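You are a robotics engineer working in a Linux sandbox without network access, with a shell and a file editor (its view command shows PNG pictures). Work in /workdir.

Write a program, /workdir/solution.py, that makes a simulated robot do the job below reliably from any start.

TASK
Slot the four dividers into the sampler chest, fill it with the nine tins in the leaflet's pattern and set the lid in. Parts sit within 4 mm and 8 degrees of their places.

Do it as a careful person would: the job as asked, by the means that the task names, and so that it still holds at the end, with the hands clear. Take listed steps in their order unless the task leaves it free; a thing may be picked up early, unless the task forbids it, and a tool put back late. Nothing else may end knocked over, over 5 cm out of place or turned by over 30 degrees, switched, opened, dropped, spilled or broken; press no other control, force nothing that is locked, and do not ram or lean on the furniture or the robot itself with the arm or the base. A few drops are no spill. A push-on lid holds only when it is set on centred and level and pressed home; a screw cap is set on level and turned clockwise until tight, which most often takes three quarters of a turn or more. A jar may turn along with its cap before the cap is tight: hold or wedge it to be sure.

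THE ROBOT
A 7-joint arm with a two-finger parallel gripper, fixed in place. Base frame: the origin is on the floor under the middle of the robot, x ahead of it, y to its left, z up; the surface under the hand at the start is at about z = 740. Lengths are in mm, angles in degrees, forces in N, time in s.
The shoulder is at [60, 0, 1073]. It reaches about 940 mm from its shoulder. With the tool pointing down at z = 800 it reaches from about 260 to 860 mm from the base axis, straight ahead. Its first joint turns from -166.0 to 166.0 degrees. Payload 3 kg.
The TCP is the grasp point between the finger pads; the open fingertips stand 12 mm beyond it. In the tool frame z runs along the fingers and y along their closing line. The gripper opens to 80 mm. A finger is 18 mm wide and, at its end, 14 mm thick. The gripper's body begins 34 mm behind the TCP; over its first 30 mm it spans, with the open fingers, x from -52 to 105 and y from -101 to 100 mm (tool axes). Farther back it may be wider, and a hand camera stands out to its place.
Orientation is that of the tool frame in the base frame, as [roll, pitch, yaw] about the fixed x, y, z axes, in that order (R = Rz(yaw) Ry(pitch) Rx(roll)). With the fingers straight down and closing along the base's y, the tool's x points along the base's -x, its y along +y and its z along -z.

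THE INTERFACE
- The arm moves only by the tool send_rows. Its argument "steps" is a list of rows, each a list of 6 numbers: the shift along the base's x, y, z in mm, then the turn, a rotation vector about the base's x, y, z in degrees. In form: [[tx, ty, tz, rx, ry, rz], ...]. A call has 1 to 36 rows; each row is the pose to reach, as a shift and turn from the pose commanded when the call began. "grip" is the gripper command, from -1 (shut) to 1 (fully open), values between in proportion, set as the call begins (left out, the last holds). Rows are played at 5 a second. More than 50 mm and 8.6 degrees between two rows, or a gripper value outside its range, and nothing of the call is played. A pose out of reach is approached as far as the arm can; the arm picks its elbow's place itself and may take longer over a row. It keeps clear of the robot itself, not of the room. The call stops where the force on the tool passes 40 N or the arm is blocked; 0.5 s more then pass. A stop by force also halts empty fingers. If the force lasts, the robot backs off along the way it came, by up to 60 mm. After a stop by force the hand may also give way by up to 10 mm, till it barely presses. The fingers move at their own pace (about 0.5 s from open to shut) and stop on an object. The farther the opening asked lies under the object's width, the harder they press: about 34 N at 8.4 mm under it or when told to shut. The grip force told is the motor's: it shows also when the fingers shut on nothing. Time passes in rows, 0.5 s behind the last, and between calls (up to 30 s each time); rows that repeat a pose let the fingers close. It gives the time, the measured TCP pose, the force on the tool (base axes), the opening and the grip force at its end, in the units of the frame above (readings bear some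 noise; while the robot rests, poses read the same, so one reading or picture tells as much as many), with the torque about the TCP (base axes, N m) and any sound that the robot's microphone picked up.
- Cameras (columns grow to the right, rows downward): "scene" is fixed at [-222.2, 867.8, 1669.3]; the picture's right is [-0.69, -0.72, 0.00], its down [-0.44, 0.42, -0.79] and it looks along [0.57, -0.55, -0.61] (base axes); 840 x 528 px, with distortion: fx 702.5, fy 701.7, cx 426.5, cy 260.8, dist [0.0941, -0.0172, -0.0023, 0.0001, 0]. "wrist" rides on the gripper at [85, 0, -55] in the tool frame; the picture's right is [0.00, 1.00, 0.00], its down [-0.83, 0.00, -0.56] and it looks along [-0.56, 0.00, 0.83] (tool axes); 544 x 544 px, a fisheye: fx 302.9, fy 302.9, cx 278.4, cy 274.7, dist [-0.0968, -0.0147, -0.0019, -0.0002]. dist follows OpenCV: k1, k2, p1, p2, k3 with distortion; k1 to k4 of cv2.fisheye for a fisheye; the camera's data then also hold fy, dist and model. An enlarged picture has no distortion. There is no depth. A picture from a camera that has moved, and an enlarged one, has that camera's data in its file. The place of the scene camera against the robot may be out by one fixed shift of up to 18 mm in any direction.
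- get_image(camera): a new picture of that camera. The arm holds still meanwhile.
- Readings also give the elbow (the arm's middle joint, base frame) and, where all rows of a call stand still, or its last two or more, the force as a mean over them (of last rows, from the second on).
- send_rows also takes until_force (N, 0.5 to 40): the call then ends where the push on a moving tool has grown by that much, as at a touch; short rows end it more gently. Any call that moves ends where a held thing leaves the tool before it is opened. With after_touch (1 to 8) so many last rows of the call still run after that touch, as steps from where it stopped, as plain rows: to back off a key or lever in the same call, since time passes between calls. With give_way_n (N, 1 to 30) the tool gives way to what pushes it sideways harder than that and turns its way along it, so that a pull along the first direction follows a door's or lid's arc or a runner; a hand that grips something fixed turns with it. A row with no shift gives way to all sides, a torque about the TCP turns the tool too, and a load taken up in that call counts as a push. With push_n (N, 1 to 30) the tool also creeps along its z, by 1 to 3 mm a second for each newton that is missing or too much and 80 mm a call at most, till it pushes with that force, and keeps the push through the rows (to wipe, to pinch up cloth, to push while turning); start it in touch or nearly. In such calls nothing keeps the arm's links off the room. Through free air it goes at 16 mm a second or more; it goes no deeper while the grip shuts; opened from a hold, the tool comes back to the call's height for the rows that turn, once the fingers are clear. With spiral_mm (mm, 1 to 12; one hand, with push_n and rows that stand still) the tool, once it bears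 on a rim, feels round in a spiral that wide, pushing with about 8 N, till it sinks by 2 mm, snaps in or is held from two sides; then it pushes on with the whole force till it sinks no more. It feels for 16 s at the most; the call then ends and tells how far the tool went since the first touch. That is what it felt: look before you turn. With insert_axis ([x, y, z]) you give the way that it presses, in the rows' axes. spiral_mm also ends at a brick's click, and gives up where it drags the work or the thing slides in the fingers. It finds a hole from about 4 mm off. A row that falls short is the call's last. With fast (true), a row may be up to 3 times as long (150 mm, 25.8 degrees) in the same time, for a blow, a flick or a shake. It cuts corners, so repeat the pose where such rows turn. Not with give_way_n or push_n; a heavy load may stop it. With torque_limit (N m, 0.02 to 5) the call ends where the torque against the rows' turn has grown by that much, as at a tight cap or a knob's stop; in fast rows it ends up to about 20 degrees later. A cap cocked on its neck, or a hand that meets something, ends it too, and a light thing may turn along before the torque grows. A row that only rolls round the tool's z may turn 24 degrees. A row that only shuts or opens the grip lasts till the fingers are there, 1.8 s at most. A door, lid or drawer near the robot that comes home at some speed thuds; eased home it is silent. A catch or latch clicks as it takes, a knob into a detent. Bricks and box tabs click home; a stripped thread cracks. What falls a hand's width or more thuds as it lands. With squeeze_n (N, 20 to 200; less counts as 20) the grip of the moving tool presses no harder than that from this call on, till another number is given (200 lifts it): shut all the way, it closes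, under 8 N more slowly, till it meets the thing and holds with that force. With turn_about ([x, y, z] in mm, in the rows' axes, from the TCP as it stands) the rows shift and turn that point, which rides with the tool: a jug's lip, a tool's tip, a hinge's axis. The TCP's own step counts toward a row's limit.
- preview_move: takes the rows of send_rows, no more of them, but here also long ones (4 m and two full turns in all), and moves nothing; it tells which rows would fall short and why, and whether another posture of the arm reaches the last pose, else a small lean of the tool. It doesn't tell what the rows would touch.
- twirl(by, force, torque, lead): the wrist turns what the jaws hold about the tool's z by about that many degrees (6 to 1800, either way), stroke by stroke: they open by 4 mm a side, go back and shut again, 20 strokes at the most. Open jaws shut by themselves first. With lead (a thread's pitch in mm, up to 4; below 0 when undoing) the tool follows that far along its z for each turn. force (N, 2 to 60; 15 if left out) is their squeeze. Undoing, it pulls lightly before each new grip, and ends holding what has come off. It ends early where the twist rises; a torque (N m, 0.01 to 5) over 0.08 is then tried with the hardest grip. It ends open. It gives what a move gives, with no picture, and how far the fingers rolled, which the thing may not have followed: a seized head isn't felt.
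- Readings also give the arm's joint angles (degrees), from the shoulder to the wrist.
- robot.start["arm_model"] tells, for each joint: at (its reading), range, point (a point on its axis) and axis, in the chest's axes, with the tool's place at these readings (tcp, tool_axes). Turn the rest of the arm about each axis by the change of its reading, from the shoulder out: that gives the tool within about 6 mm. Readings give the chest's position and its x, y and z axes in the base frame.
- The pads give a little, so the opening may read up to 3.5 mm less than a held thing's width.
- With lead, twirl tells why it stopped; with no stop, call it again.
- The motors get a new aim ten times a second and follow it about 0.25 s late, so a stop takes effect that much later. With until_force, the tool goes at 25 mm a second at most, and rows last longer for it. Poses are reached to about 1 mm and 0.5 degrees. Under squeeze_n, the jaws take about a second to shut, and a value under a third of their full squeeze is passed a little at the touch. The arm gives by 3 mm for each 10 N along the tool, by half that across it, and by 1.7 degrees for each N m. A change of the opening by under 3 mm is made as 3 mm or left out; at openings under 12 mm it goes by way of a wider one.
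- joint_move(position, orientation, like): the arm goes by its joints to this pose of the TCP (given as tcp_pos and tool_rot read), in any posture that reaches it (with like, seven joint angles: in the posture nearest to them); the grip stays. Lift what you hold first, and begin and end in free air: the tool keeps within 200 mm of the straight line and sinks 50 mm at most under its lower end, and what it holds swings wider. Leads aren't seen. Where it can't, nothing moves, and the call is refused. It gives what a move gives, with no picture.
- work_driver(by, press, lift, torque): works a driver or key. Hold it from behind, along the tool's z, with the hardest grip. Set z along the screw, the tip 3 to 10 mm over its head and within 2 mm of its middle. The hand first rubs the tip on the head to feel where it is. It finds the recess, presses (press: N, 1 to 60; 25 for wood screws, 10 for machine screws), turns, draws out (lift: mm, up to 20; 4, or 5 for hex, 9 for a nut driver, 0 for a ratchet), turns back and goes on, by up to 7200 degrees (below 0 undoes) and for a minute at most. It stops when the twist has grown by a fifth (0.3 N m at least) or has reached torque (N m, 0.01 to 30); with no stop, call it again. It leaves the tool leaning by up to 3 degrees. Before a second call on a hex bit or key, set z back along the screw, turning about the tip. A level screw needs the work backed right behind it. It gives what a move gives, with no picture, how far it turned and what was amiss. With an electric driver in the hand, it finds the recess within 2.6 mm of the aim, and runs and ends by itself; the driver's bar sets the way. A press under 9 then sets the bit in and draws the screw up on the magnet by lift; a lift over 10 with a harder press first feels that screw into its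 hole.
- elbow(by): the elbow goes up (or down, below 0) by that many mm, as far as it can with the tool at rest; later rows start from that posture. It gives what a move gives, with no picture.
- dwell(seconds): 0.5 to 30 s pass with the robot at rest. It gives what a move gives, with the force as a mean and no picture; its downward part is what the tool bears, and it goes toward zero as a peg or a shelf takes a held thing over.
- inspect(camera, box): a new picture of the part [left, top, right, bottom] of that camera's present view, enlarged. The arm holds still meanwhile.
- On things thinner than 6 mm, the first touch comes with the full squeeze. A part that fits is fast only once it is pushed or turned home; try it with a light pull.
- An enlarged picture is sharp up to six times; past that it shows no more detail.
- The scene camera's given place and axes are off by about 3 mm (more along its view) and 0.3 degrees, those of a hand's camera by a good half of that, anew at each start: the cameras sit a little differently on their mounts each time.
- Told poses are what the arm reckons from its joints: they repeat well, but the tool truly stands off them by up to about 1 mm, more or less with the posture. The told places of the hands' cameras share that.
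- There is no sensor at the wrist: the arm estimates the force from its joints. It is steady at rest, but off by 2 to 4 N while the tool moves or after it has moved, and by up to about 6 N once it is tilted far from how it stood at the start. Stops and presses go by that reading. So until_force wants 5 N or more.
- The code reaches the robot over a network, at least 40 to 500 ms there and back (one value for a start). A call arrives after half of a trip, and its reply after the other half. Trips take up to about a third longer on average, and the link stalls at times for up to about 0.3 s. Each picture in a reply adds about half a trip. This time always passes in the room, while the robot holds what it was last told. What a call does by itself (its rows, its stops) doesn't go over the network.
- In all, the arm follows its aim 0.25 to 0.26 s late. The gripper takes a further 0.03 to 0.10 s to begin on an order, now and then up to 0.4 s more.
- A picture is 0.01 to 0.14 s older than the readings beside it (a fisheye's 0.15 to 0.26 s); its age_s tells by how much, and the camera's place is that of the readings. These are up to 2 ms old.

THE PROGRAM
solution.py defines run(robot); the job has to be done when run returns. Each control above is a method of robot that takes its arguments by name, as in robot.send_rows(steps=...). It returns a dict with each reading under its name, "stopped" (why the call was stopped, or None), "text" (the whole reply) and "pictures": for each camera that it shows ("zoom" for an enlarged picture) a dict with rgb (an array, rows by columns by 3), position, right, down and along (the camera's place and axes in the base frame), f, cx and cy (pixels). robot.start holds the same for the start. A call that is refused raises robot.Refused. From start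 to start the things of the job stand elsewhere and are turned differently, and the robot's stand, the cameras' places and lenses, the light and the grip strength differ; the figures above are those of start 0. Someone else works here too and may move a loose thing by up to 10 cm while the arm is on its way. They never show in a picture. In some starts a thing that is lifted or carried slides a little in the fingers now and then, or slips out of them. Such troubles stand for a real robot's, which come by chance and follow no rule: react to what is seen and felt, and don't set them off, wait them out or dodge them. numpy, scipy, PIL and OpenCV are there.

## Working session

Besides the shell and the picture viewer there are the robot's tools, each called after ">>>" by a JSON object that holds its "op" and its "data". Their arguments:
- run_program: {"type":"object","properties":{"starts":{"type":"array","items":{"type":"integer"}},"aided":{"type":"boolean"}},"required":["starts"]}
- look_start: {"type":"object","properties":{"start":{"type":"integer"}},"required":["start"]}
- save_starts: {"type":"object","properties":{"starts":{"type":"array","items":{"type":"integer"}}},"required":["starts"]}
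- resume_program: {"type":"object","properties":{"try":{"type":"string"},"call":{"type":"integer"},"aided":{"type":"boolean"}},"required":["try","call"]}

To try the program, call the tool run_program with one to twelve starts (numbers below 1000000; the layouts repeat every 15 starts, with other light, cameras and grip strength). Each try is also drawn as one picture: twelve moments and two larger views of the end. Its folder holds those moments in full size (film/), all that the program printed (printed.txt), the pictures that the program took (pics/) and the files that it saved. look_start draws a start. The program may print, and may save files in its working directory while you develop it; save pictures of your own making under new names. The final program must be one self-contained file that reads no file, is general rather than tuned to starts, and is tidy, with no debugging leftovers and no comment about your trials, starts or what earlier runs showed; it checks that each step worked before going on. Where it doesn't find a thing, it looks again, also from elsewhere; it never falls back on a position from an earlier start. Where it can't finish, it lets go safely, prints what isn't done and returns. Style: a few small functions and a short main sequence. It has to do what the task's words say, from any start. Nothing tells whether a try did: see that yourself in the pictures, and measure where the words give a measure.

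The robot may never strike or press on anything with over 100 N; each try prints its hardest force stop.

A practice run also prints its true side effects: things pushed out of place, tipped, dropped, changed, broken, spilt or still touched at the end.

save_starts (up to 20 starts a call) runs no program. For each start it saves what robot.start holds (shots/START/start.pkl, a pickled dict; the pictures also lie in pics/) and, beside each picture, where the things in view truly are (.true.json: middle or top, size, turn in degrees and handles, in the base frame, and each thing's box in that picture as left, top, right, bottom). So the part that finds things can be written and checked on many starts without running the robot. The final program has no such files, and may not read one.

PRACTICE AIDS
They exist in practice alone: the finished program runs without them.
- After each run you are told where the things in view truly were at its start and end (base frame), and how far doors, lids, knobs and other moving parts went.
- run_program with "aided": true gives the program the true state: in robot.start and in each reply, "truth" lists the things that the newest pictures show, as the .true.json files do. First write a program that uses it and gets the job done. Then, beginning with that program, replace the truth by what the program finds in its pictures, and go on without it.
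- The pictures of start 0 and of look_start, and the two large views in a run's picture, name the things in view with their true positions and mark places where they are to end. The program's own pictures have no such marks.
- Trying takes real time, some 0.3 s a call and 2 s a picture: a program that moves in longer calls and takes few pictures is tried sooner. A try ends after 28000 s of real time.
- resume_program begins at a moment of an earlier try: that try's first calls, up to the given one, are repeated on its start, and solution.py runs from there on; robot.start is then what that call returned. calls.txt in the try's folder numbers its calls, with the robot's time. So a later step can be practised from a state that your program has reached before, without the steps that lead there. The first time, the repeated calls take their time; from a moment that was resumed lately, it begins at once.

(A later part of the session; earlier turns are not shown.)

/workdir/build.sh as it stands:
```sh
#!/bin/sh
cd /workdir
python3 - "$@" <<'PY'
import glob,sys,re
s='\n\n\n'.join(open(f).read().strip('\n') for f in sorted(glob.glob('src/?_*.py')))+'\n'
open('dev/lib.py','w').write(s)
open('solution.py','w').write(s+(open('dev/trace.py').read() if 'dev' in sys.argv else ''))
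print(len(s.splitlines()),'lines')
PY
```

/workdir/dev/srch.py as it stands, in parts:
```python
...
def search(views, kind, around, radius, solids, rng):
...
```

```bash
cd /workdir; ./build.sh; grep -v '^    fit\|^    match\|get_image\|inspect' runs/028_start155/trace.txt | sed -n '24,130p' | cut -c1-260
```

```text
1377 lines
  #11 t20.9 13rows {'grip': 1} -> [566.2, 411.0, 940.2] [-179.9, 0.0, -137.9] F [-1.9, 2.4, -1.3] gap 80.1 J [ 32  26   7 102  -4  51   0]  
  #13 t24.5 14rows {'grip': 1} -> [536.4, 444.5, 900.0] [-179.9, -0.3, -47.9] F [-1.3, 2.5, -1.1] gap 80.1 J [ 22  31  23 103 -16  48 -78]  
  #15 t28.1 14rows {'grip': 1} -> [499.3, 351.2, 940.3] [179.8, 0.2, 42.4] F [-1.7, 1.0, -0.8] gap 80.1 J [  -1   16   41  123  -15   45 -173]  
    mount [-1.37  1.04  2.23  0.01  0.11 -0.02]
install long divider [ 0.   23.25  5.   -0.    0.    0.  ]
locate long divider[200.54 566.8  748.   -33.18   0.     0.  ] 146.82
  #17 t31.7 13rows {'grip': 1} -> [181.8, 578.6, 852.1] [179.9, 0.3, -33.2] F [-1.1, 0.4, -0.6] gap 80.1 J [ 48  29  29 117 -22  38 -53]  
    -> long divider[198.26 565.65 748.   -32.83   0.     0.  ]
pick_up long divider[198.26 565.65 748.   -32.83   0.     0.  ] MOVE cost 2.2 w3 open 21 hold [  0.   0.  44. 180.   0.   0.] entry [198.26 565.65 792.   147.17   0.     0.  ] to [ 497.03  427.46  745.   -153.67    0.      0.  ]
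  #19 t33.1 2rows {'grip': np.float64(-0.475)} -> [198.2, 565.5, 844.3] [179.8, 0.0, -33.0] F [-1.3, 0.3, -1.3] gap 20.9 J [ 47  29  29 119 -23  37 -55]  
  #20 t35.9 11rows {'until_force': 10} -> [198.5, 565.8, 791.7] [179.7, 0.1, -33.1] F [-0.9, 0.4, 0.5] gap 20.9 J [ 49  35  25 117 -27  32 -52]  
  #21 t36.9 1rows {'grip': -1.0} -> [198.5, 565.8, 791.7] [179.7, 0.0, -33.0] F [-1.1, 0.3, 1.0] gap 3.1 J [ 49  35  25 117 -27  32 -52]  
  #22 t38.7 6rows {} -> [198.5, 565.2, 875.8] [179.7, 0.0, -33.1] F [1.4, 0.0, -0.6] gap 3.1 J [ 44  25  31 119 -20  40 -56]  
lower_into [  0.    23.25   5.   180.     0.     0.  ]
track_chest 26.16
  #23 t39.5 18rows {} -> [210.4, 564.1, 876.6] [-180.0, -0.2, -36.8] F [-0.4, 1.6, -1.5] gap 0.0 J [ 44  25  30 119 -20  40 -54] stopped in row 1: the held thing left the tool; the commanded pose is now the measured one 
  track_chest MISHAP it left the fingers
  lower_into MISHAP it left the fingers
find_again long divider[210.41 564.06 832.9  -36.63  -0.2    0.3 ] [497.03 427.46 745.    26.33   0.     0.  ] [200.54 566.8  748.   -33.18   0.     0.  ] [210.41 564.06 832.9  -36.63  -0.2    0.3 ]
  #24 t41.1 5rows {} -> [210.2, 563.9, 942.2] [-180.0, -0.2, -36.8] F [-2.4, 1.3, -2.2] gap 0.0 J [ 41  18  34 118 -14  47 -58]  
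  #25 t45.9 21rows {'grip': 1} -> [169.9, 564.6, 960.0] [179.9, 0.2, -179.9] F [-1.0, 0.8, -2.1] gap 80.1 J [ 60  12  19 120  -6  47  83]  
  #27 t49.3 13rows {'grip': 1} -> [207.2, 524.3, 960.2] [-180.0, 0.0, -94.8] F [-0.9, 0.7, -1.3] gap 80.1 J [ 47   8  27 126  -5  46  -7]  
  #29 t52.7 13rows {'grip': 1} -> [250.0, 557.2, 959.8] [-180.0, 0.1, -10.0] F [-2.7, 0.3, -0.8] gap 80.1 J [ 40  16  31 116 -11  49 -91]  
  #31 t55.9 12rows {'grip': 1} -> [223.8, 601.3, 959.7] [179.7, 0.1, 70.0] F [-1.4, 1.8, -0.8] gap 80.1 J [  35   26   43  108  -22   54 -160]  
    best_of 9 = [194.74 569.97 760.03 -33.26   0.06  53.79] 0.76 1.15
  #33 t62.5 2rows {'grip': 1} -> [194.5, 590.8, 959.7] [-179.9, -0.3, 72.6] F [-0.8, 0.5, 0.3] gap 80.1 J [  34   23   46  112  -21   52 -161]  
  #35 t65.6 12rows {'grip': 1} -> [222.9, 547.6, 960.2] [180.0, -0.1, -7.7] F [-1.5, 1.7, -2.0] gap 80.1 J [ 38  14  35 120 -11  48 -91]  
  #37 t69.0 13rows {'grip': 1} -> [181.8, 512.5, 960.1] [179.9, 0.2, -92.7] F [-0.5, 0.8, -2.2] gap 80.1 J [ 45   5  30 130  -3  44  -7]  
  #39 t72.4 13rows {'grip': 1} -> [143.2, 550.4, 959.8] [-179.9, 0.0, -177.5] F [-0.5, 0.9, -1.7] gap 80.1 J [ 55  10  26 123  -6  46  83]  
    best_of 1 = [194.67 570.1  761.17 -33.13   0.39  54.82] 0.83 0.99
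    best_of 4 = [194.68 569.92 761.5  147.08  -0.01 -55.04] 0.84 0.97
    -> long divider[194.68 569.92 763.23 147.08  -0.01 -55.04]
drag long divider[194.68 569.92 763.23 147.08  -0.01 -55.04] DRAG cost 39.4 entry [189.36 561.64 785.96  60.    20.     0.  ] to [298.65 601.03 741.5  147.09   0.   -90.  ]
  #41 t102.3 10rows {'grip': -1} -> [189.4, 561.2, 846.4] [-180.0, -20.1, -119.9] F [-0.4, 1.0, -0.9] gap 0.0 J [ 50  36  27 104 -11  63  23]  
  #42 t106.6 17rows {'until_force': 10} -> [189.5, 562.7, 785.7] [-180.0, -20.1, -119.9] F [-1.4, 0.0, 1.2] gap 0.0 J [ 52  42  25 103 -14  57  24] stopped in row 17: TOUCH 
  #43 t111.4 21rows {'push_n': 8} -> [289.0, 586.1, 776.6] [180.0, -19.7, -120.0] F [-1.9, 1.1, 9.8] gap 0.0 J [ 50  51  21  87 -15  64  16]  
  #44 t113.0 5rows {} -> [288.5, 584.6, 840.9] [180.0, -20.0, -119.9] F [-1.1, -0.4, -1.1] gap 0.0 J [ 49  44  23  89 -13  69  16]  
find_again long divider[298.65 601.03 741.5  147.09   0.   -90.  ] [497.03 427.46 745.    26.33   0.     0.  ] [200.54 566.8  748.   -33.18   0.     0.  ] [298.65 601.03 741.5  147.09   0.   -90.  ]
  #45 t115.0 7rows {} -> [288.6, 584.1, 944.2] [-179.9, -20.0, -120.0] F [-0.4, -0.5, -0.5] gap 0.0 J [ 48  35  25  87 -10  80  15]  
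  #46 t117.8 11rows {'grip': 1} -> [244.3, 583.9, 960.3] [179.8, 0.1, 173.8] F [-0.4, 0.4, -1.4] gap 79.9 J [ 56  18  17 111  -7  50  83]  
  #48 t121.2 13rows {'grip': 1} -> [277.1, 539.5, 960.0] [-179.8, 0.0, -101.1] F [0.0, 1.5, -1.7] gap 79.9 J [ 41  14  27 118  -9  48  -4]  
  #50 t124.6 13rows {'grip': 1} -> [322.8, 567.9, 960.0] [-179.9, -0.1, -16.3] F [0.0, -0.3, -0.8] gap 79.9 J [ 30  24  37 108 -18  53 -86]  
  #52 t127.8 12rows {'grip': 1} -> [302.2, 615.0, 959.4] [-180.0, 0.1, 63.8] F [-2.2, 1.3, -0.7] gap 79.9 J [  27   36   49   98  -31   60 -156]  
    best_of 9 = [243.49 551.9  781.53 144.49 179.51 -66.88] 0.37 1.79
  #54 t133.9 2rows {'grip': 1} -> [273.6, 608.3, 959.7] [-180.0, 0.0, 65.7] F [-1.2, 2.6, -2.2] gap 79.9 J [  26   34   51  102  -30   58 -156]  
  #56 t137.1 12rows {'grip': 1} -> [296.6, 561.9, 960.8] [179.9, 0.1, -14.1] F [-0.4, 0.9, 0.7] gap 79.9 J [ 29  22  40 111 -18  52 -86]  
  #58 t140.4 13rows {'grip': 1} -> [250.5, 532.6, 959.9] [179.9, 0.1, -99.1] F [-0.2, 2.6, -1.8] gap 79.9 J [ 39  12  31 122  -8  47  -4]  
  #60 t143.8 13rows {'grip': 1} -> [217.0, 574.8, 960.3] [-179.9, 0.0, 175.9] F [-2.4, 0.9, -1.7] gap 79.9 J [ 53  16  22 115  -8  49  84]  
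    best_of 1 = [244.33 552.51 783.93 144.76 179.68 -64.  ] 0.48 1.92
    best_of 4 = [271.47 590.38 761.57 144.72  -0.37 -62.8 ] 0.49 1.89
    -> long divider[271.47 590.38 761.57 144.72  -0.37 -62.8 ]
pick_up long divider[271.47 590.38 761.57 144.72  -0.37 -62.8 ] MOVE cost 27.9 w52 open 70 hold [-56.4  -11.89  26.   -30.     0.    90.  ] entry [307.61 543.54 783.86 145.14 -30.19  27.2 ] to [487.71 309.26 826.3   26.49  90.    -5.  ]
  #62 t162.9 22rows {'grip': np.float64(0.7500000000000004)} -> [314.6, 552.4, 867.3] [149.2, 26.5, -49.6] F [-0.8, 1.5, -0.1] gap 70.0 J [ 13  56  54  93 -10  71 -71]  
  #63 t166.1 13rows {'until_force': 10} -> [313.6, 553.0, 806.4] [149.2, 26.5, -49.6] F [-0.1, 3.5, 0.1] gap 70.0 J [ 16  61  50  92 -12  67 -72]  
  #64 t168.1 6rows {'until_force': 10} -> [310.7, 547.3, 792.3] [149.7, 26.6, -49.7] F [2.0, 1.2, 1.3] gap 69.7 J [ 15  62  49  94 -13  64 -73] stopped in row 6: TOUCH 
  pick_up MISHAP the hand met something on its way down
  #65 t169.8 6rows {} -> [309.7, 546.9, 867.4] [149.5, 26.5, -49.7] F [0.5, 3.0, 0.8] gap 70.0 J [ 12  55  54  96  -9  69 -71]  
find_again long divider[271.47 590.38 761.57 144.72  -0.37 -62.8 ] [496.98 427.43 745.    26.49   0.     0.  ] [200.54 566.8  748.   -33.18   0.     0.  ] [271.47 590.38 761.57 144.72  -0.37 -62.8 ]
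  #66 t171.9 7rows {} -> [309.6, 546.8, 964.8] [149.5, 26.5, -49.7] F [-0.3, 1.9, 0.0] gap 70.0 J [  9  47  60  94  -5  77 -69]  
  #67 t176.9 22rows {'grip': 1} -> [217.6, 574.3, 960.2] [179.7, 0.2, 176.0] F [-0.6, 1.1, -2.8] gap 79.9 J [ 47  17  28 115 -11  49  86]  
  #69 t180.3 13rows {'grip': 1} -> [252.0, 532.0, 959.6] [179.8, 0.0, -99.1] F [0.4, 0.8, 0.2] gap 79.9 J [ 31  13  39 121 -11  47  -2]  
  #71 t183.6 13rows {'grip': 1} -> [297.2, 562.0, 960.8] [-180.0, 0.0, -14.2] F [-0.5, 2.4, -2.3] gap 79.9 J [ 20  26  50 111 -24  53 -82]  
  #73 t186.8 12rows {'grip': 1} -> [274.6, 607.9, 960.2] [179.7, 0.0, 65.8] F [-2.4, 2.2, -1.7] gap 79.9 J [  20   39   60  101  -39   62 -151]  
    best_of 9 = [271.66 590.62 760.89 144.4   -0.8  -57.24] 0.59 1.68
  #75 t193.0 2rows {'grip': 1} -> [275.4, 609.1, 960.3] [179.7, 0.0, 65.8] F [-1.7, 1.3, -0.6] gap 79.9 J [  20   39   59  101  -39   62 -151]  
  #77 t196.2 12rows {'grip': 1} -> [297.2, 562.7, 959.5] [179.9, 0.1, -14.2] F [1.5, 2.1, -0.8] gap 79.9 J [ 21  26  49 111 -24  53 -82]  
  #79 t199.5 13rows {'grip': 1} -> [252.7, 532.8, 959.7] [179.9, 0.1, -99.5] F [-0.6, 0.6, -2.0] gap 79.9 J [ 31  14  39 121 -11  47  -2]  
  #81 t202.9 13rows {'grip': 1} -> [219.5, 575.7, 959.4] [-179.9, 0.1, 175.6] F [1.0, 0.2, -0.1] gap 79.9 J [ 48  17  28 114 -10  50  86]  
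    best_of 1 = [271.49 590.   761.96 145.08   0.08 -55.78] 0.74 1.43
    best_of 4 = [271.45 589.98 762.01 -34.92  -0.06  55.75] 0.73 1.61
    -> long divider[271.45 589.98 762.01 -34.92  -0.06  55.75]
drag long divider[271.45 589.98 762.01 -34.92  -0.06  55.75] DRAG cost 37.2 entry [265.44 582.08 784.62  75.    20.     0.  ] to [304.34 611.18 741.5  -34.97   0.    90.  ]
  #83 t234.6 12rows {'grip': -1} -> [265.0, 582.1, 846.6] [-180.0, -19.9, -104.8] F [-0.6, 1.9, -0.4] gap 0.0 J [ 43  45  33  91 -25  72  10]  
  #84 t238.6 17rows {'until_force': 10} -> [265.2, 581.9, 788.2] [180.0, -19.9, -104.9] F [-1.3, 1.2, 0.8] gap 0.0 J [ 45  50  31  90 -27  67  11] stopped in row 17: TOUCH 
  #85 t240.8 8rows {'push_n': 8} -> [293.5, 594.9, 776.6] [180.0, -19.8, -104.9] F [-4.0, -1.7, 10.9] gap 0.0 J [ 46  55  29  83 -27  69   9]  
  #86 t242.4 5rows {} -> [293.7, 593.8, 841.7] [180.0, -19.9, -105.0] F [-2.1, 2.9, -4.3] gap 0.0 J [ 44  48  31  85 -25  74   8]  
find_again long divider[304.34 611.18 741.5  -34.97   0.    90.  ] [497.02 427.45 745.    26.61   0.     0.  ] [200.54 566.8  748.   -33.18   0.     0.  ] [304.34 611.18 741.5  -34.97   0.    90.  ]
  #87 t244.4 7rows {} -> [294.2, 593.9, 944.4] [180.0, -19.9, -105.0] F [-1.5, 1.3, -3.0] gap 0.0 J [ 43  40  33  83 -21  83   6]  
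  #88 t247.7 13rows {'grip': 1} -> [249.8, 594.4, 959.6] [179.9, -0.1, 173.5] F [-2.3, 1.8, -1.5] gap 79.9 J [ 49  21  24 108 -10  51  85]  
  #90 t251.0 13rows {'grip': 1} -> [281.7, 550.8, 959.8] [179.9, 0.0, -101.4] F [-0.9, -0.4, -0.6] gap 79.9 J [ 31  19  38 115 -15  50   0]  
  #92 t254.4 13rows {'grip': 1} -> [328.3, 579.0, 959.8] [-179.9, 0.1, -16.3] F [-0.8, -0.3, -2.2] gap 79.9 J [ 22  31  48 104 -27  57 -81]  
  #94 t257.6 12rows {'grip': 1} -> [307.3, 625.3, 959.9] [179.8, -0.1, 63.9] F [-1.5, 2.4, -1.4] gap 79.9 J [  22   44   58   94  -41   65 -152]  
    best_of 9 = [ 249.36  556.25  780.73  -39.27 -175.64   66.65] 0.38 1.74
  #96 t264.0 2rows {'grip': 1} -> [279.8, 611.8, 959.7] [179.9, 0.0, 65.7] F [-2.2, 2.3, -0.5] gap 79.9 J [  20   41   60  100  -40   63 -151]  
  #98 t267.2 12rows {'grip': 1} -> [302.0, 566.8, 960.4] [-179.9, 0.0, -14.5] F [-0.5, 2.0, -1.4] gap 79.9 J [ 20  28  51 109 -26  54 -81]  
  #100 t270.6 13rows {'grip': 1} -> [256.5, 537.1, 960.0] [180.0, 0.1, -99.5] F [-1.3, 1.7, -2.4] gap 79.9 J [ 30  15  41 120 -13  48  -1]  
  #102 t273.9 13rows {'grip': 1} -> [222.6, 579.1, 960.2] [179.8, -0.2, 175.6] F [-0.6, 0.1, -1.6] gap 79.9 J [ 46  18  28 114 -11  50  86]  
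    best_of 1 = [ 250.54  557.02  783.91  -36.33 -179.31   63.83] 0.48 1.58
    best_of 4 = [278.27 594.38 761.48 143.58  -0.8  -62.39] 0.51 1.72
    -> long divider[278.27 594.38 761.48 143.58  -0.8  -62.39]
pick_up long divider[278.27 594.38 761.48 143.58  -0.8  -62.39] MOVE cost 31.6 w52 open 70 hold [-56.4  -11.89  26.   -30.     0.    90.  ] entry [313.95 547.14 783.7  144.48 -30.42  27.61] to [487.08 309.07 826.3   26.38  90.    -5.  ]
  #104 t306.7 22rows {'grip': np.float64(0.7500000000000004)} -> [320.4, 556.0, 867.7] [148.8, 26.7, -50.5] F [0.8, 5.1, 1.4] gap 69.7 J [  9  62  60  91 -18  73 -66]  
  #105 t309.9 13rows {'until_force': 10} -> [320.4, 556.6, 805.5] [148.8, 26.6, -50.6] F [-0.5, 2.3, -0.1] gap 69.7 J [ 12  67  56  90 -20  69 -68]  
  #106 t311.6 5rows {'until_force': 10} -> [316.3, 550.8, 792.5] [149.2, 26.8, -50.5] F [-2.2, 3.2, 2.7] gap 69.7 J [ 12  67  55  91 -20  67 -68] stopped in row 5: TOUCH 
  pick_up MISHAP the hand met something on its way down
  #107 t313.4 6rows {} -> [316.5, 550.5, 868.0] [148.9, 26.3, -50.6] F [0.5, 3.8, 0.3] gap 69.7 J [  9  61  60  93 -17  72 -66]  
find_again long divider[278.27 594.38 761.48 143.58  -0.8  -62.39] [496.57 427.22 745.    26.38   0.     0.  ] [200.54 566.8  748.   -33.18   0.     0.  ] [278.27 594.38 761.48 143.58  -0.8  -62.39]
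  #108 t315.4 7rows {} -> [317.0, 551.2, 965.5] [149.0, 26.3, -50.6] F [-0.7, 3.1, -0.7] gap 69.7 J [  6  54  67  92 -13  80 -63]  
  #109 t320.4 22rows {'grip': 1} -> [225.0, 579.0, 959.5] [180.0, 0.0, 175.3] F [-0.1, 0.4, -1.6] gap 79.9 J [ 43  19  33 113 -13  50  87]  
  #111 t323.8 13rows {'grip': 1} -> [258.2, 536.2, 959.5] [179.9, 0.2, -99.8] F [-0.5, 1.7, -2.0] gap 79.9 J [ 23  17  47 120 -16  48   0]  
  #113 t327.2 13rows {'grip': 1} -> [303.9, 565.0, 959.7] [179.6, 0.0, -14.6] F [0.3, -0.8, -1.0] gap 79.9 J [ 16  31  56 109 -30  56 -78]  
  #115 t330.4 12rows {'grip': 1} -> [282.0, 611.8, 960.3] [179.7, 0.1, 65.4] F [-0.8, 1.2, -1.8] gap 79.9 J [  17   45   65   99  -45   66 -148]  
    best_of 9 = [278.26 594.2  761.15 143.58  -1.14 -56.59] 0.63 1.63
  #117 t336.5 2rows {'grip': 1} -> [282.4, 613.1, 960.3] [179.7, 0.1, 65.3] F [-0.4, 1.5, -2.0] gap 79.9 J [  17   45   65   98  -45   66 -148]  
  #119 t339.7 12rows {'grip': 1} -> [304.5, 565.8, 959.9] [-179.8, -0.2, -14.7] F [0.3, 1.8, -1.7] gap 79.9 J [ 15  31  56 109 -31  56 -78]  
  #121 t343.1 13rows {'grip': 1} -> [259.6, 537.1, 960.0] [179.9, -0.1, -99.7] F [0.0, 1.1, -0.8] gap 79.9 J [ 25  17  46 120 -16  49   0]  
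  #123 t346.5 13rows {'grip': 1} -> [225.8, 580.0, 959.7] [-179.9, -0.1, 175.3] F [-0.8, 0.9, -1.7] gap 79.9 J [ 43  19  32 113 -13  50  87]  
```

View /workdir/runs/028_start155/film.png

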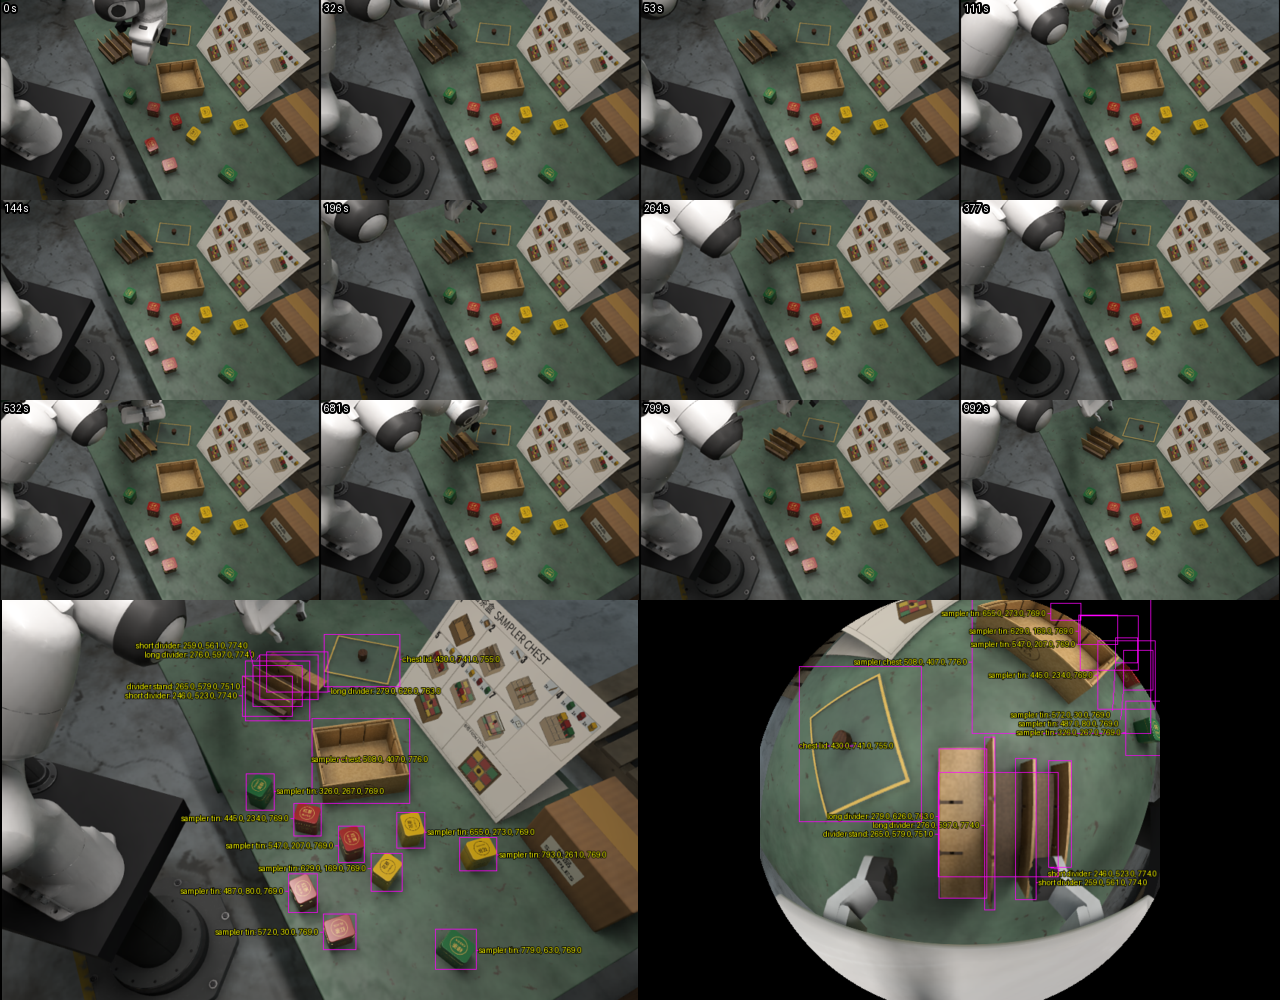

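```bash
cd /workdir; python3 - <<'E'
import glob,re,os,collections
n=0; c=collections.Counter()
for d in sorted(glob.glob('runs/0*')):
    if int(d[5:8])<6 or int(d[5:8]) in (26,27): continue
    src=open(d+'/solution.py').read() if os.path.exists(d+'/solution.py') else ''
    inj='injected' in src
    p=open(d+'/printed.txt').read() if os.path.exists(d+'/printed.txt') else ''
    t=open(d+'/trace.txt').read() if os.path.exists(d+'/trace.txt') else ''
    n+=1
    lines=t.split('\n'); out=[]
    for i,l in enumerate(lines):
        if 'left the tool' in l and not any('INJECT' in x for x in lines[max(0,i-4):i]):
            j=max(k for k in range(i) if lines[k].startswith('pick_up')); kind=lines[j].split('[')[0][8:]
            g=[x for x in lines[j:i] if "1rows {'grip': -1" in x]; t0=float(re.search(r' t([\d.]+)',g[0])[1]) if g else 0; t1=float(re.search(r' t([\d.]+)',l)[1])
            f=[x for x in lines[i:i+80] if x.startswith('    -> ')]
            c[kind.split()[-1]]+=1
            if 'divider' in kind: print(d,inj,kind,re.search(r'row \d+',l)[0],f[0] if f else '', 'OK' if 'assembled' in p else 'FAIL')
    if not t and 'divider: it left' in p: print(d,'plain',p.count('divider: it left'),'OK' if 'assembled' in p else 'FAIL')
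print(n,c)
E
grep -n -B12 -A6 'stopped in.*40\|force on the tool passed\|passed 40\|blocked' runs/028_start163/trace.txt | grep -v '    fit\|    match' | cut -c1-260 | head -50
```

```text
runs/007_start36 False long divider row 5  FAIL
runs/008_start33 False short divider row 5  FAIL
runs/009_start48 False long divider row 6  FAIL
runs/009_start51 False short divider row 6  FAIL
runs/011_start67 True long divider row 6     -> long divider[499.28 422.87 741.5   60.7  178.98 -90.  ] FAIL
runs/011_start69 True long divider row 5     -> long divider[269.04 563.43 800.   -41.83 180.     0.  ] FAIL
runs/016_start91 False long divider row 4     -> long divider[226.12 733.3  748.   -34.95   0.     0.  ] OK
runs/017_start106 True long divider row 7     -> long divider[ 674.93  560.98  786.85 -146.73   79.45   57.59] FAIL
runs/017_start113 True long divider row 5     -> long divider[150.45 689.37 748.   144.45  -0.    -0.  ] FAIL
runs/017_start113 True long divider row 7     -> long divider[ 500.93  566.16  810.8    95.13 -139.33   82.31] FAIL
runs/019_start107 True long divider row 7     -> long divider[ 219.07  544.34  740.   -172.9    -0.     -0.  ] OK
runs/019_start107 True short divider row 6     -> short divider[ 43.67 640.22 748.   136.62  -0.     0.  ] OK
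runs/019_start107 True short divider row 5     -> short divider[ 496.85  387.49  811.15 -133.93  -89.97    7.03] OK
runs/019_start128 True short divider row 6     -> short divider[176.3  653.42 763.5  139.54  -2.27  90.  ] OK
runs/019_start130 True short divider row 6     -> short divider[161.72 614.97 748.   -14.38  -0.    -0.01] OK
runs/021_start135 False long divider row 5     -> long divider[577.46 429.13 748.   -91.16  -0.    -0.  ] OK
runs/022_start107 True short divider row 5     -> short divider[ 52.67 628.4  748.   -43.47   0.     0.  ] OK
runs/023_start150 True long divider row 23  FAIL
runs/024_start1005 plain 1 OK
runs/028_start155 True long divider row 1     -> long divider[194.68 569.92 763.23 147.08  -0.01 -55.04] FAIL
144 Counter({'tin': 22, 'divider': 19, 'lid': 2})
389-  #168 get_image 
392-  #169 t371.2 4rows {} -> [233.3, 402.3, 892.0] [-179.8, -22.3, -28.6] F [-0.4, 0.9, 0.3] gap 48.2 J [114   3 -42 145 -30  40 -54]  
393-check_hold
394-  #170 inspect [179, 307, 374, 471]
396-  check_hold MISHAP it has slid in the fingers
397-  lower_into MISHAP it has slid in the fingers
398-put_aside
399-set_down [181.88 633.52 740.    -0.     0.     0.  ]
400-  #171 t374.2 10rows {} -> [181.2, 616.2, 892.0] [-179.9, -22.1, -89.6] F [0.2, 0.1, 0.1] gap 48.2 J [104  43 -31  86  16  78 -20]  
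401:  #172 t379.2 25rows {'until_force': 10} -> [181.7, 616.2, 811.8] [-179.9, -22.1, -90.1] F [-0.3, 0.5, 0.8] gap 47.7 J [103  50 -29  86  19  71 -21] stopped in row 23: the force on the tool passed its limit at 40 N (the readings are from after the stop); t
402-  #173 t380.3 1rows {'grip': 0.4675} -> [181.6, 616.2, 811.7] [-179.9, -22.1, -90.1] F [-0.2, 0.4, 0.7] gap 58.2 J [103  50 -29  86  19  71 -21]  [('stops so far', '1, the hardest at 40 N')]
403-  #174 t381.3 2rows {} -> [181.9, 615.7, 836.7] [-179.8, -22.0, -90.1] F [0.8, 1.1, -1.0] gap 58.2 J [103  47 -30  86  17  73 -20]  [('stops so far', '1, the hardest at 40 N')]
404-  #175 t382.2 1rows {} -> [182.1, 615.6, 846.5] [-179.9, -22.1, -90.1] F [0.4, 1.0, -1.1] gap 58.2 J [103  46 -30  86  17  74 -20]  [('stops so far', '1, the hardest at 40 N')]
405-locate yellow tin[181.88 633.52 740.    -0.     0.     0.  ] 90.00
406-  #176 t383.6 4rows {'grip': 1} -> [181.5, 633.7, 852.3] [179.9, 0.0, -90.1] F [-0.1, -0.1, 0.2] gap 80.0 J [106  37 -29 104  25  44 -26]  [('stops so far', '1, the hardest at 40 N')]
407-  #177 inspect [166, 174, 385, 352]
--
422-  #184 t395.7 3rows {} -> [218.0, 411.3, 884.3] [-179.8, -11.9, -28.7] F [0.0, 0.6, 0.3] gap 50.0 J [102   3 -31 147 -18  33 -64]  [('stops so far', '1, the hardest at 40 N')]
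423-check_hold
424-  #185 inspect [160, 260, 395, 454]
426-    hold [ 0.07  0.07 52.2  90.13 12.    0.1 ]
427-  #186 t396.7 1rows {} -> [218.1, 411.4, 874.5] [-179.8, -11.8, -28.7] F [0.2, 0.4, 0.4] gap 50.0 J [102   5 -31 147 -17  31 -64]  [('stops so far', '1, the hardest at 40 N')]
428-  #187 t400.6 16rows {'until_force': 10} -> [217.9, 411.0, 828.0] [-179.8, -11.8, -28.7] F [0.6, 0.5, 0.4] gap 50.0 J [103  13 -31 147 -11  23 -68]  [('stops so far', '1, the hardest at 40 N')]
429-  #188 t401.6 1rows {'grip': 0.5249999999999999} -> [218.0, 411.0, 828.0] [179.7, -12.0, -28.6] F [0.9, 0.8, 1.0] gap 61.0 J [103  13 -31 146 -11  24 -68]  [('stops so far', '1, the hardest at 40 N')]
430-  #189 t402.7 2rows {} -> [217.9, 411.0, 852.8] [179.7, -12.0, -28.6] F [0.3, 0.5, 0.9] gap 61.0 J [104   9 -32 147 -14  28 -66]  [('stops so far', '1, the hardest at 40 N')]
431-  #190 t403.5 1rows {} -> [217.9, 410.8, 857.4] [179.7, -12.0, -28.6] F [0.6, 0.3, 1.3] gap 61.0 J [104   8 -32 147 -15  29 -66]  [('stops so far', '1, the hardest at 40 N')]
432-press_home yellow tin [ 0.  0.  5. -0.  0.  0.]
433-  #191 t404.8 3rows {'grip': -1} -> [218.2, 411.0, 864.0] [-179.8, -0.2, -28.5] F [0.0, 1.3, 0.6] gap 0.0 J [ 97   5 -27 149   5  25 -86]  [('stops so far', '1, the hardest at 40 N')]
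434:  #192 t409.1 19rows {'until_force': 10} -> [218.1, 411.8, 814.7] [-179.8, -0.2, -28.5] F [0.6, 1.2, 1.6] gap 0.0 J [ 95  15 -23 147  17  19 -95] stopped in row 19: TOUCH [('stops so far', '1, the hardest at 40 N')]
435-  #193 t410.6 4rows {} -> [217.6, 410.8, 863.6] [-179.8, -0.2, -28.5] F [0.6, 0.8, -0.5] gap 0.0 J [ 98   5 -28 149   5  25 -86]  [('stops so far', '1, the hardest at 40 N')]
436-INJECT near 7
437-locate yellow tin[437.25 476.45 740.   119.85   0.     0.  ] 29.85
438-  #194 t414.9 18rows {'grip': 1} -> [437.1, 475.8, 851.7] [179.7, -0.1, -150.0] F [0.0, 1.3, 0.6] gap 79.8 J [ 92  37 -42 112  36  44  -1]  [('stops so far', '1, the hardest at 40 N')]
439-  #195 inspect [168, 176, 387, 353]
442-    -> yellow tin[437.41 474.88 740.   116.52   0.     0.  ]
443-pick_up yellow tin[437.41 474.88 740.   116.52   0.     0.  ] MOVE cost 6.9 w50 open 68 hold [  0.     0.    59.61 -90.    12.     0.  ] entry [437.41 474.88 799.61  26.52  12.     0.  ] to [283.53 248.77 740.   126.02   0.     0.  ]
444-  #196 t416.7 3rows {'grip': np.float64(0.7000000000000004)} -> [437.1, 474.6, 845.2] [179.9, -11.7, -153.6] F [0.9, 2.4, 0.7] gap 67.8 J [ 86  41 -40 103  35  60   2]  [('stops so far', '1, the hardest at 40 N')]
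445-  #197 t419.4 10rows {'until_force': 10} -> [437.6, 474.9, 800.2] [179.9, -11.6, -153.6] F [0.9, 1.1, 1.2] gap 67.8 J [ 84  46 -38 102  38  56   0]  [('stops so far', '1, the hardest at 40 N')]
446-  #198 t420.9 1rows {'grip': -1.0} -> [437.3, 475.1, 800.0] [179.9, -11.6, -153.6] F [1.0, 1.0, 1.1] gap 49.3 J [ 84  46 -38 102  38  56   0]  [('stops so far', '1, the hardest at 40 N')]
447:  #199 t422.3 7rows {} -> [437.6, 474.5, 857.3] [-180.0, -11.9, -153.6] F [0.4, 1.3, 0.3] gap 0.0 J [ 86  39 -40 103  34  61   2] stopped in row 5: the held thing left the tool; the commanded pose is now the measured one [('stops so far', '1, the hardest a
448-  pick_up MISHAP it left the fingers
449-INJECT failed it left the fingers
450-install yellow tin [ 56.5 -46.5   5.   -0.    0.    0. ]
451-find_again yellow tin[437.47 474.05 797.3  116.54   0.1    0.3 ] [ 150.06  383.84  745.   -118.64    0.      0.  ] [438.67 479.24 740.   120.     0.     0.  ] [437.47 474.05 797.3  116.54   0.1    0.3 ]
452-  #200 t424.2 6rows {} -> [437.6, 474.1, 943.8] [179.9, -11.9, -153.6] F [1.0, 0.9, 0.0] gap 0.0 J [ 89  31 -45 102  28  68   6]  [('stops so far', '1, the hardest at 40 N')]
453-  #201 t426.4 8rows {'grip': 1} -> [401.2, 490.5, 960.6] [180.0, 0.1, 156.3] F [1.1, 0.6, 0.8] gap 80.0 J [108  27 -58 113  29  54  59]  [('stops so far', '1, the hardest at 40 N')]
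--
534-  #225 t472.1 3rows {} -> [150.3, 383.9, 883.5] [179.8, -12.0, -28.5] F [0.6, 1.9, 0.0] gap 50.0 J [ 98  -3 -20 153 -22  34 -53]  [('stops so far', '1, the hardest at 40 N')]
535-check_hold
536-  #226 inspect [158, 261, 395, 455]
```

```bash
cd /workdir; grep -h '^drag\|^pick_up\|MISHAP\|^    -> ' runs/028_start155/trace.txt | cut -c1-230; echo; for f in runs/0*/trace.txt; do grep -A60 '^drag .*\[.* 76[0-9]\.' $f | grep '^drag\|^    -> ' | head -4 | sed "s|^|$(echo $f | cut -c6-18) |" | cut -c1-200; done
```

```text
    -> long divider[198.26 565.65 748.   -32.83   0.     0.  ]
pick_up long divider[198.26 565.65 748.   -32.83   0.     0.  ] MOVE cost 2.2 w3 open 21 hold [  0.   0.  44. 180.   0.   0.] entry [198.26 565.65 792.   147.17   0.     0.  ] to [ 497.03  427.46  745.   -153.67    0.      0.  ]
  track_chest MISHAP it left the fingers
  lower_into MISHAP it left the fingers
    -> long divider[194.68 569.92 763.23 147.08  -0.01 -55.04]
drag long divider[194.68 569.92 763.23 147.08  -0.01 -55.04] DRAG cost 39.4 entry [189.36 561.64 785.96  60.    20.     0.  ] to [298.65 601.03 741.5  147.09   0.   -90.  ]
    -> long divider[271.47 590.38 761.57 144.72  -0.37 -62.8 ]
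pick_up long divider[271.47 590.38 761.57 144.72  -0.37 -62.8 ] MOVE cost 27.9 w52 open 70 hold [-56.4  -11.89  26.   -30.     0.    90.  ] entry [307.61 543.54 783.86 145.14 -30.19  27.2 ] to [487.71 309.26 826.3   26.49  90.    
  pick_up MISHAP the hand met something on its way down
    -> long divider[271.45 589.98 762.01 -34.92  -0.06  55.75]
drag long divider[271.45 589.98 762.01 -34.92  -0.06  55.75] DRAG cost 37.2 entry [265.44 582.08 784.62  75.    20.     0.  ] to [304.34 611.18 741.5  -34.97   0.    90.  ]
    -> long divider[278.27 594.38 761.48 143.58  -0.8  -62.39]
pick_up long divider[278.27 594.38 761.48 143.58  -0.8  -62.39] MOVE cost 31.6 w52 open 70 hold [-56.4  -11.89  26.   -30.     0.    90.  ] entry [313.95 547.14 783.7  144.48 -30.42  27.61] to [487.08 309.07 826.3   26.38  90.    
  pick_up MISHAP the hand met something on its way down
    -> long divider[278.33 593.74 761.85 144.32  -0.02 -55.77]
drag long divider[278.33 593.74 761.85 144.32  -0.02 -55.77] DRAG cost 37.7 entry [272.65 585.6  784.46  15.    20.     0.  ] to [305.71 622.14 741.5  144.34   0.   -90.  ]
    -> long divider[284.28 601.74 762.05 -35.69   0.09  55.59]
drag long divider[284.28 601.74 762.05 -35.69   0.09  55.59] DRAG cost 37.7 entry [ 279.    593.35  782.33 -135.      0.      0.  ] to [311.69 630.18 741.5  -35.62   0.    90.  ]
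    -> long divider[288.5  606.3  762.03 -35.76   0.11  55.73]
drag long divider[288.5  606.3  762.03 -35.76   0.11  55.73] DRAG cost 38.3 entry [283.35 597.79 784.64 120.    20.     0.  ] to [315.9  634.71 741.5  -35.67   0.    90.  ]
    -> long divider[295.62 612.07 761.5  -36.26   0.27  62.4 ]
pick_up long divider[295.62 612.07 761.5  -36.26   0.27  62.4 ] MOVE cost 30.7 w52 open 70 hold [ 56.4   11.89  26.   150.     0.    90.  ] entry [330.96 564.7  783.96 144.04 -30.14  27.6 ] to [ 487.57  309.33  826.3  -153.65  -90
  pick_up MISHAP the hand met something on its way down
    -> long divider[295.73 611.26 761.81 143.6   -0.27 -56.24]
drag long divider[295.73 611.26 761.81 143.6   -0.27 -56.24] DRAG cost 38.6 entry [291.34 602.11 784.33 -30.    20.     0.  ] to [328.66 632.28 741.5  143.82   0.   -90.  ]
    -> long divider[ 274.74  579.6   783.72  -36.12 -179.69   63.25]
pick_up long divider[ 274.74  579.6   783.72  -36.12 -179.69   63.25] MOVE cost 33.8 w52 open 78 hold [  0.    11.89  26.   -30.     0.   -90.  ] entry [291.47 602.76 782.64 160.92  22.42  25.73] to [ 518.37  324.71  826.3  -153.9
  pick_up MISHAP the fingers shut to 34.5 mm
    -> long divider[286.01 597.05 763.59 161.41  -1.1   90.  ]
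pick_up long divider[286.01 597.05 763.59 161.41  -1.1   90.  ] MOVE cost 29.0 w52 open 70 hold [  0.     4.39  26.   -30.     0.   -90.  ] entry [294.77 621.53 767.98 160.31  30.    -0.  ] to [ 518.4   324.67  826.3  -153.82  -90
  pick_up MISHAP the hand met something on its way down
    -> long divider[ 285.92  597.38  764.81  164.08 -176.2   -90.  ]
pick_up long divider[ 285.92  597.38  764.81  164.08 -176.2   -90.  ] MOVE cost 30.5 w52 open 70 hold [56.4  3.5 26.  38.   0.  90. ] entry [347.78 602.83 761.31 -19.72  38.    -0.  ] to [411.72 388.66 826.3  116.12 -90.     5.  ]
  pick_up MISHAP the hand met something on its way down
    -> long divider[271.22 600.65 764.61 -18.     0.   -90.  ]
pick_up long divider[271.22 600.65 764.61 -18.     0.   -90.  ] MOVE cost 31.1 w52 open 70 hold [  0.    -4.39  26.   150.     0.   -90.  ] entry [279.26 625.37 769.01 162.    30.     0.  ] to [518.25 324.6  826.3   26.16  90.    
  pick_up MISHAP the hand met something on its way down
  install MISHAP the long divider could not be put in

019_start126/ drag short divider[ 697.64 -303.34  741.52  -89.61    0.19  -81.29] DRAG cost 59.9 entry [ 723.34 -303.25  761.31   30.     20.      0.  ] to [ 706.39 -269.53  741.5   -89.8     0.    -9
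019_start126/     -> short divider[ 707.03 -271.53  741.87  -86.89    2.76  -83.71]
019_start126/ drag short divider[ 707.03 -271.53  741.87  -86.89    2.76  -83.71] DRAG cost 69.5 entry [ 732.87 -271.38  760.57   60.     20.      0.  ] to [ 740.68 -262.49  741.5   -89.64    0.    -9
019_start126/     -> short divider[ 739.66 -265.68  741.53   88.1    -0.27   83.68]
028_start155/ drag long divider[194.68 569.92 763.23 147.08  -0.01 -55.04] DRAG cost 39.4 entry [189.36 561.64 785.96  60.    20.     0.  ] to [298.65 601.03 741.5  147.09   0.   -90.  ]
028_start155/     -> long divider[271.47 590.38 761.57 144.72  -0.37 -62.8 ]
028_start155/ drag long divider[271.45 589.98 762.01 -34.92  -0.06  55.75] DRAG cost 37.2 entry [265.44 582.08 784.62  75.    20.     0.  ] to [304.34 611.18 741.5  -34.97   0.    90.  ]
028_start155/     -> long divider[278.27 594.38 761.48 143.58  -0.8  -62.39]
```

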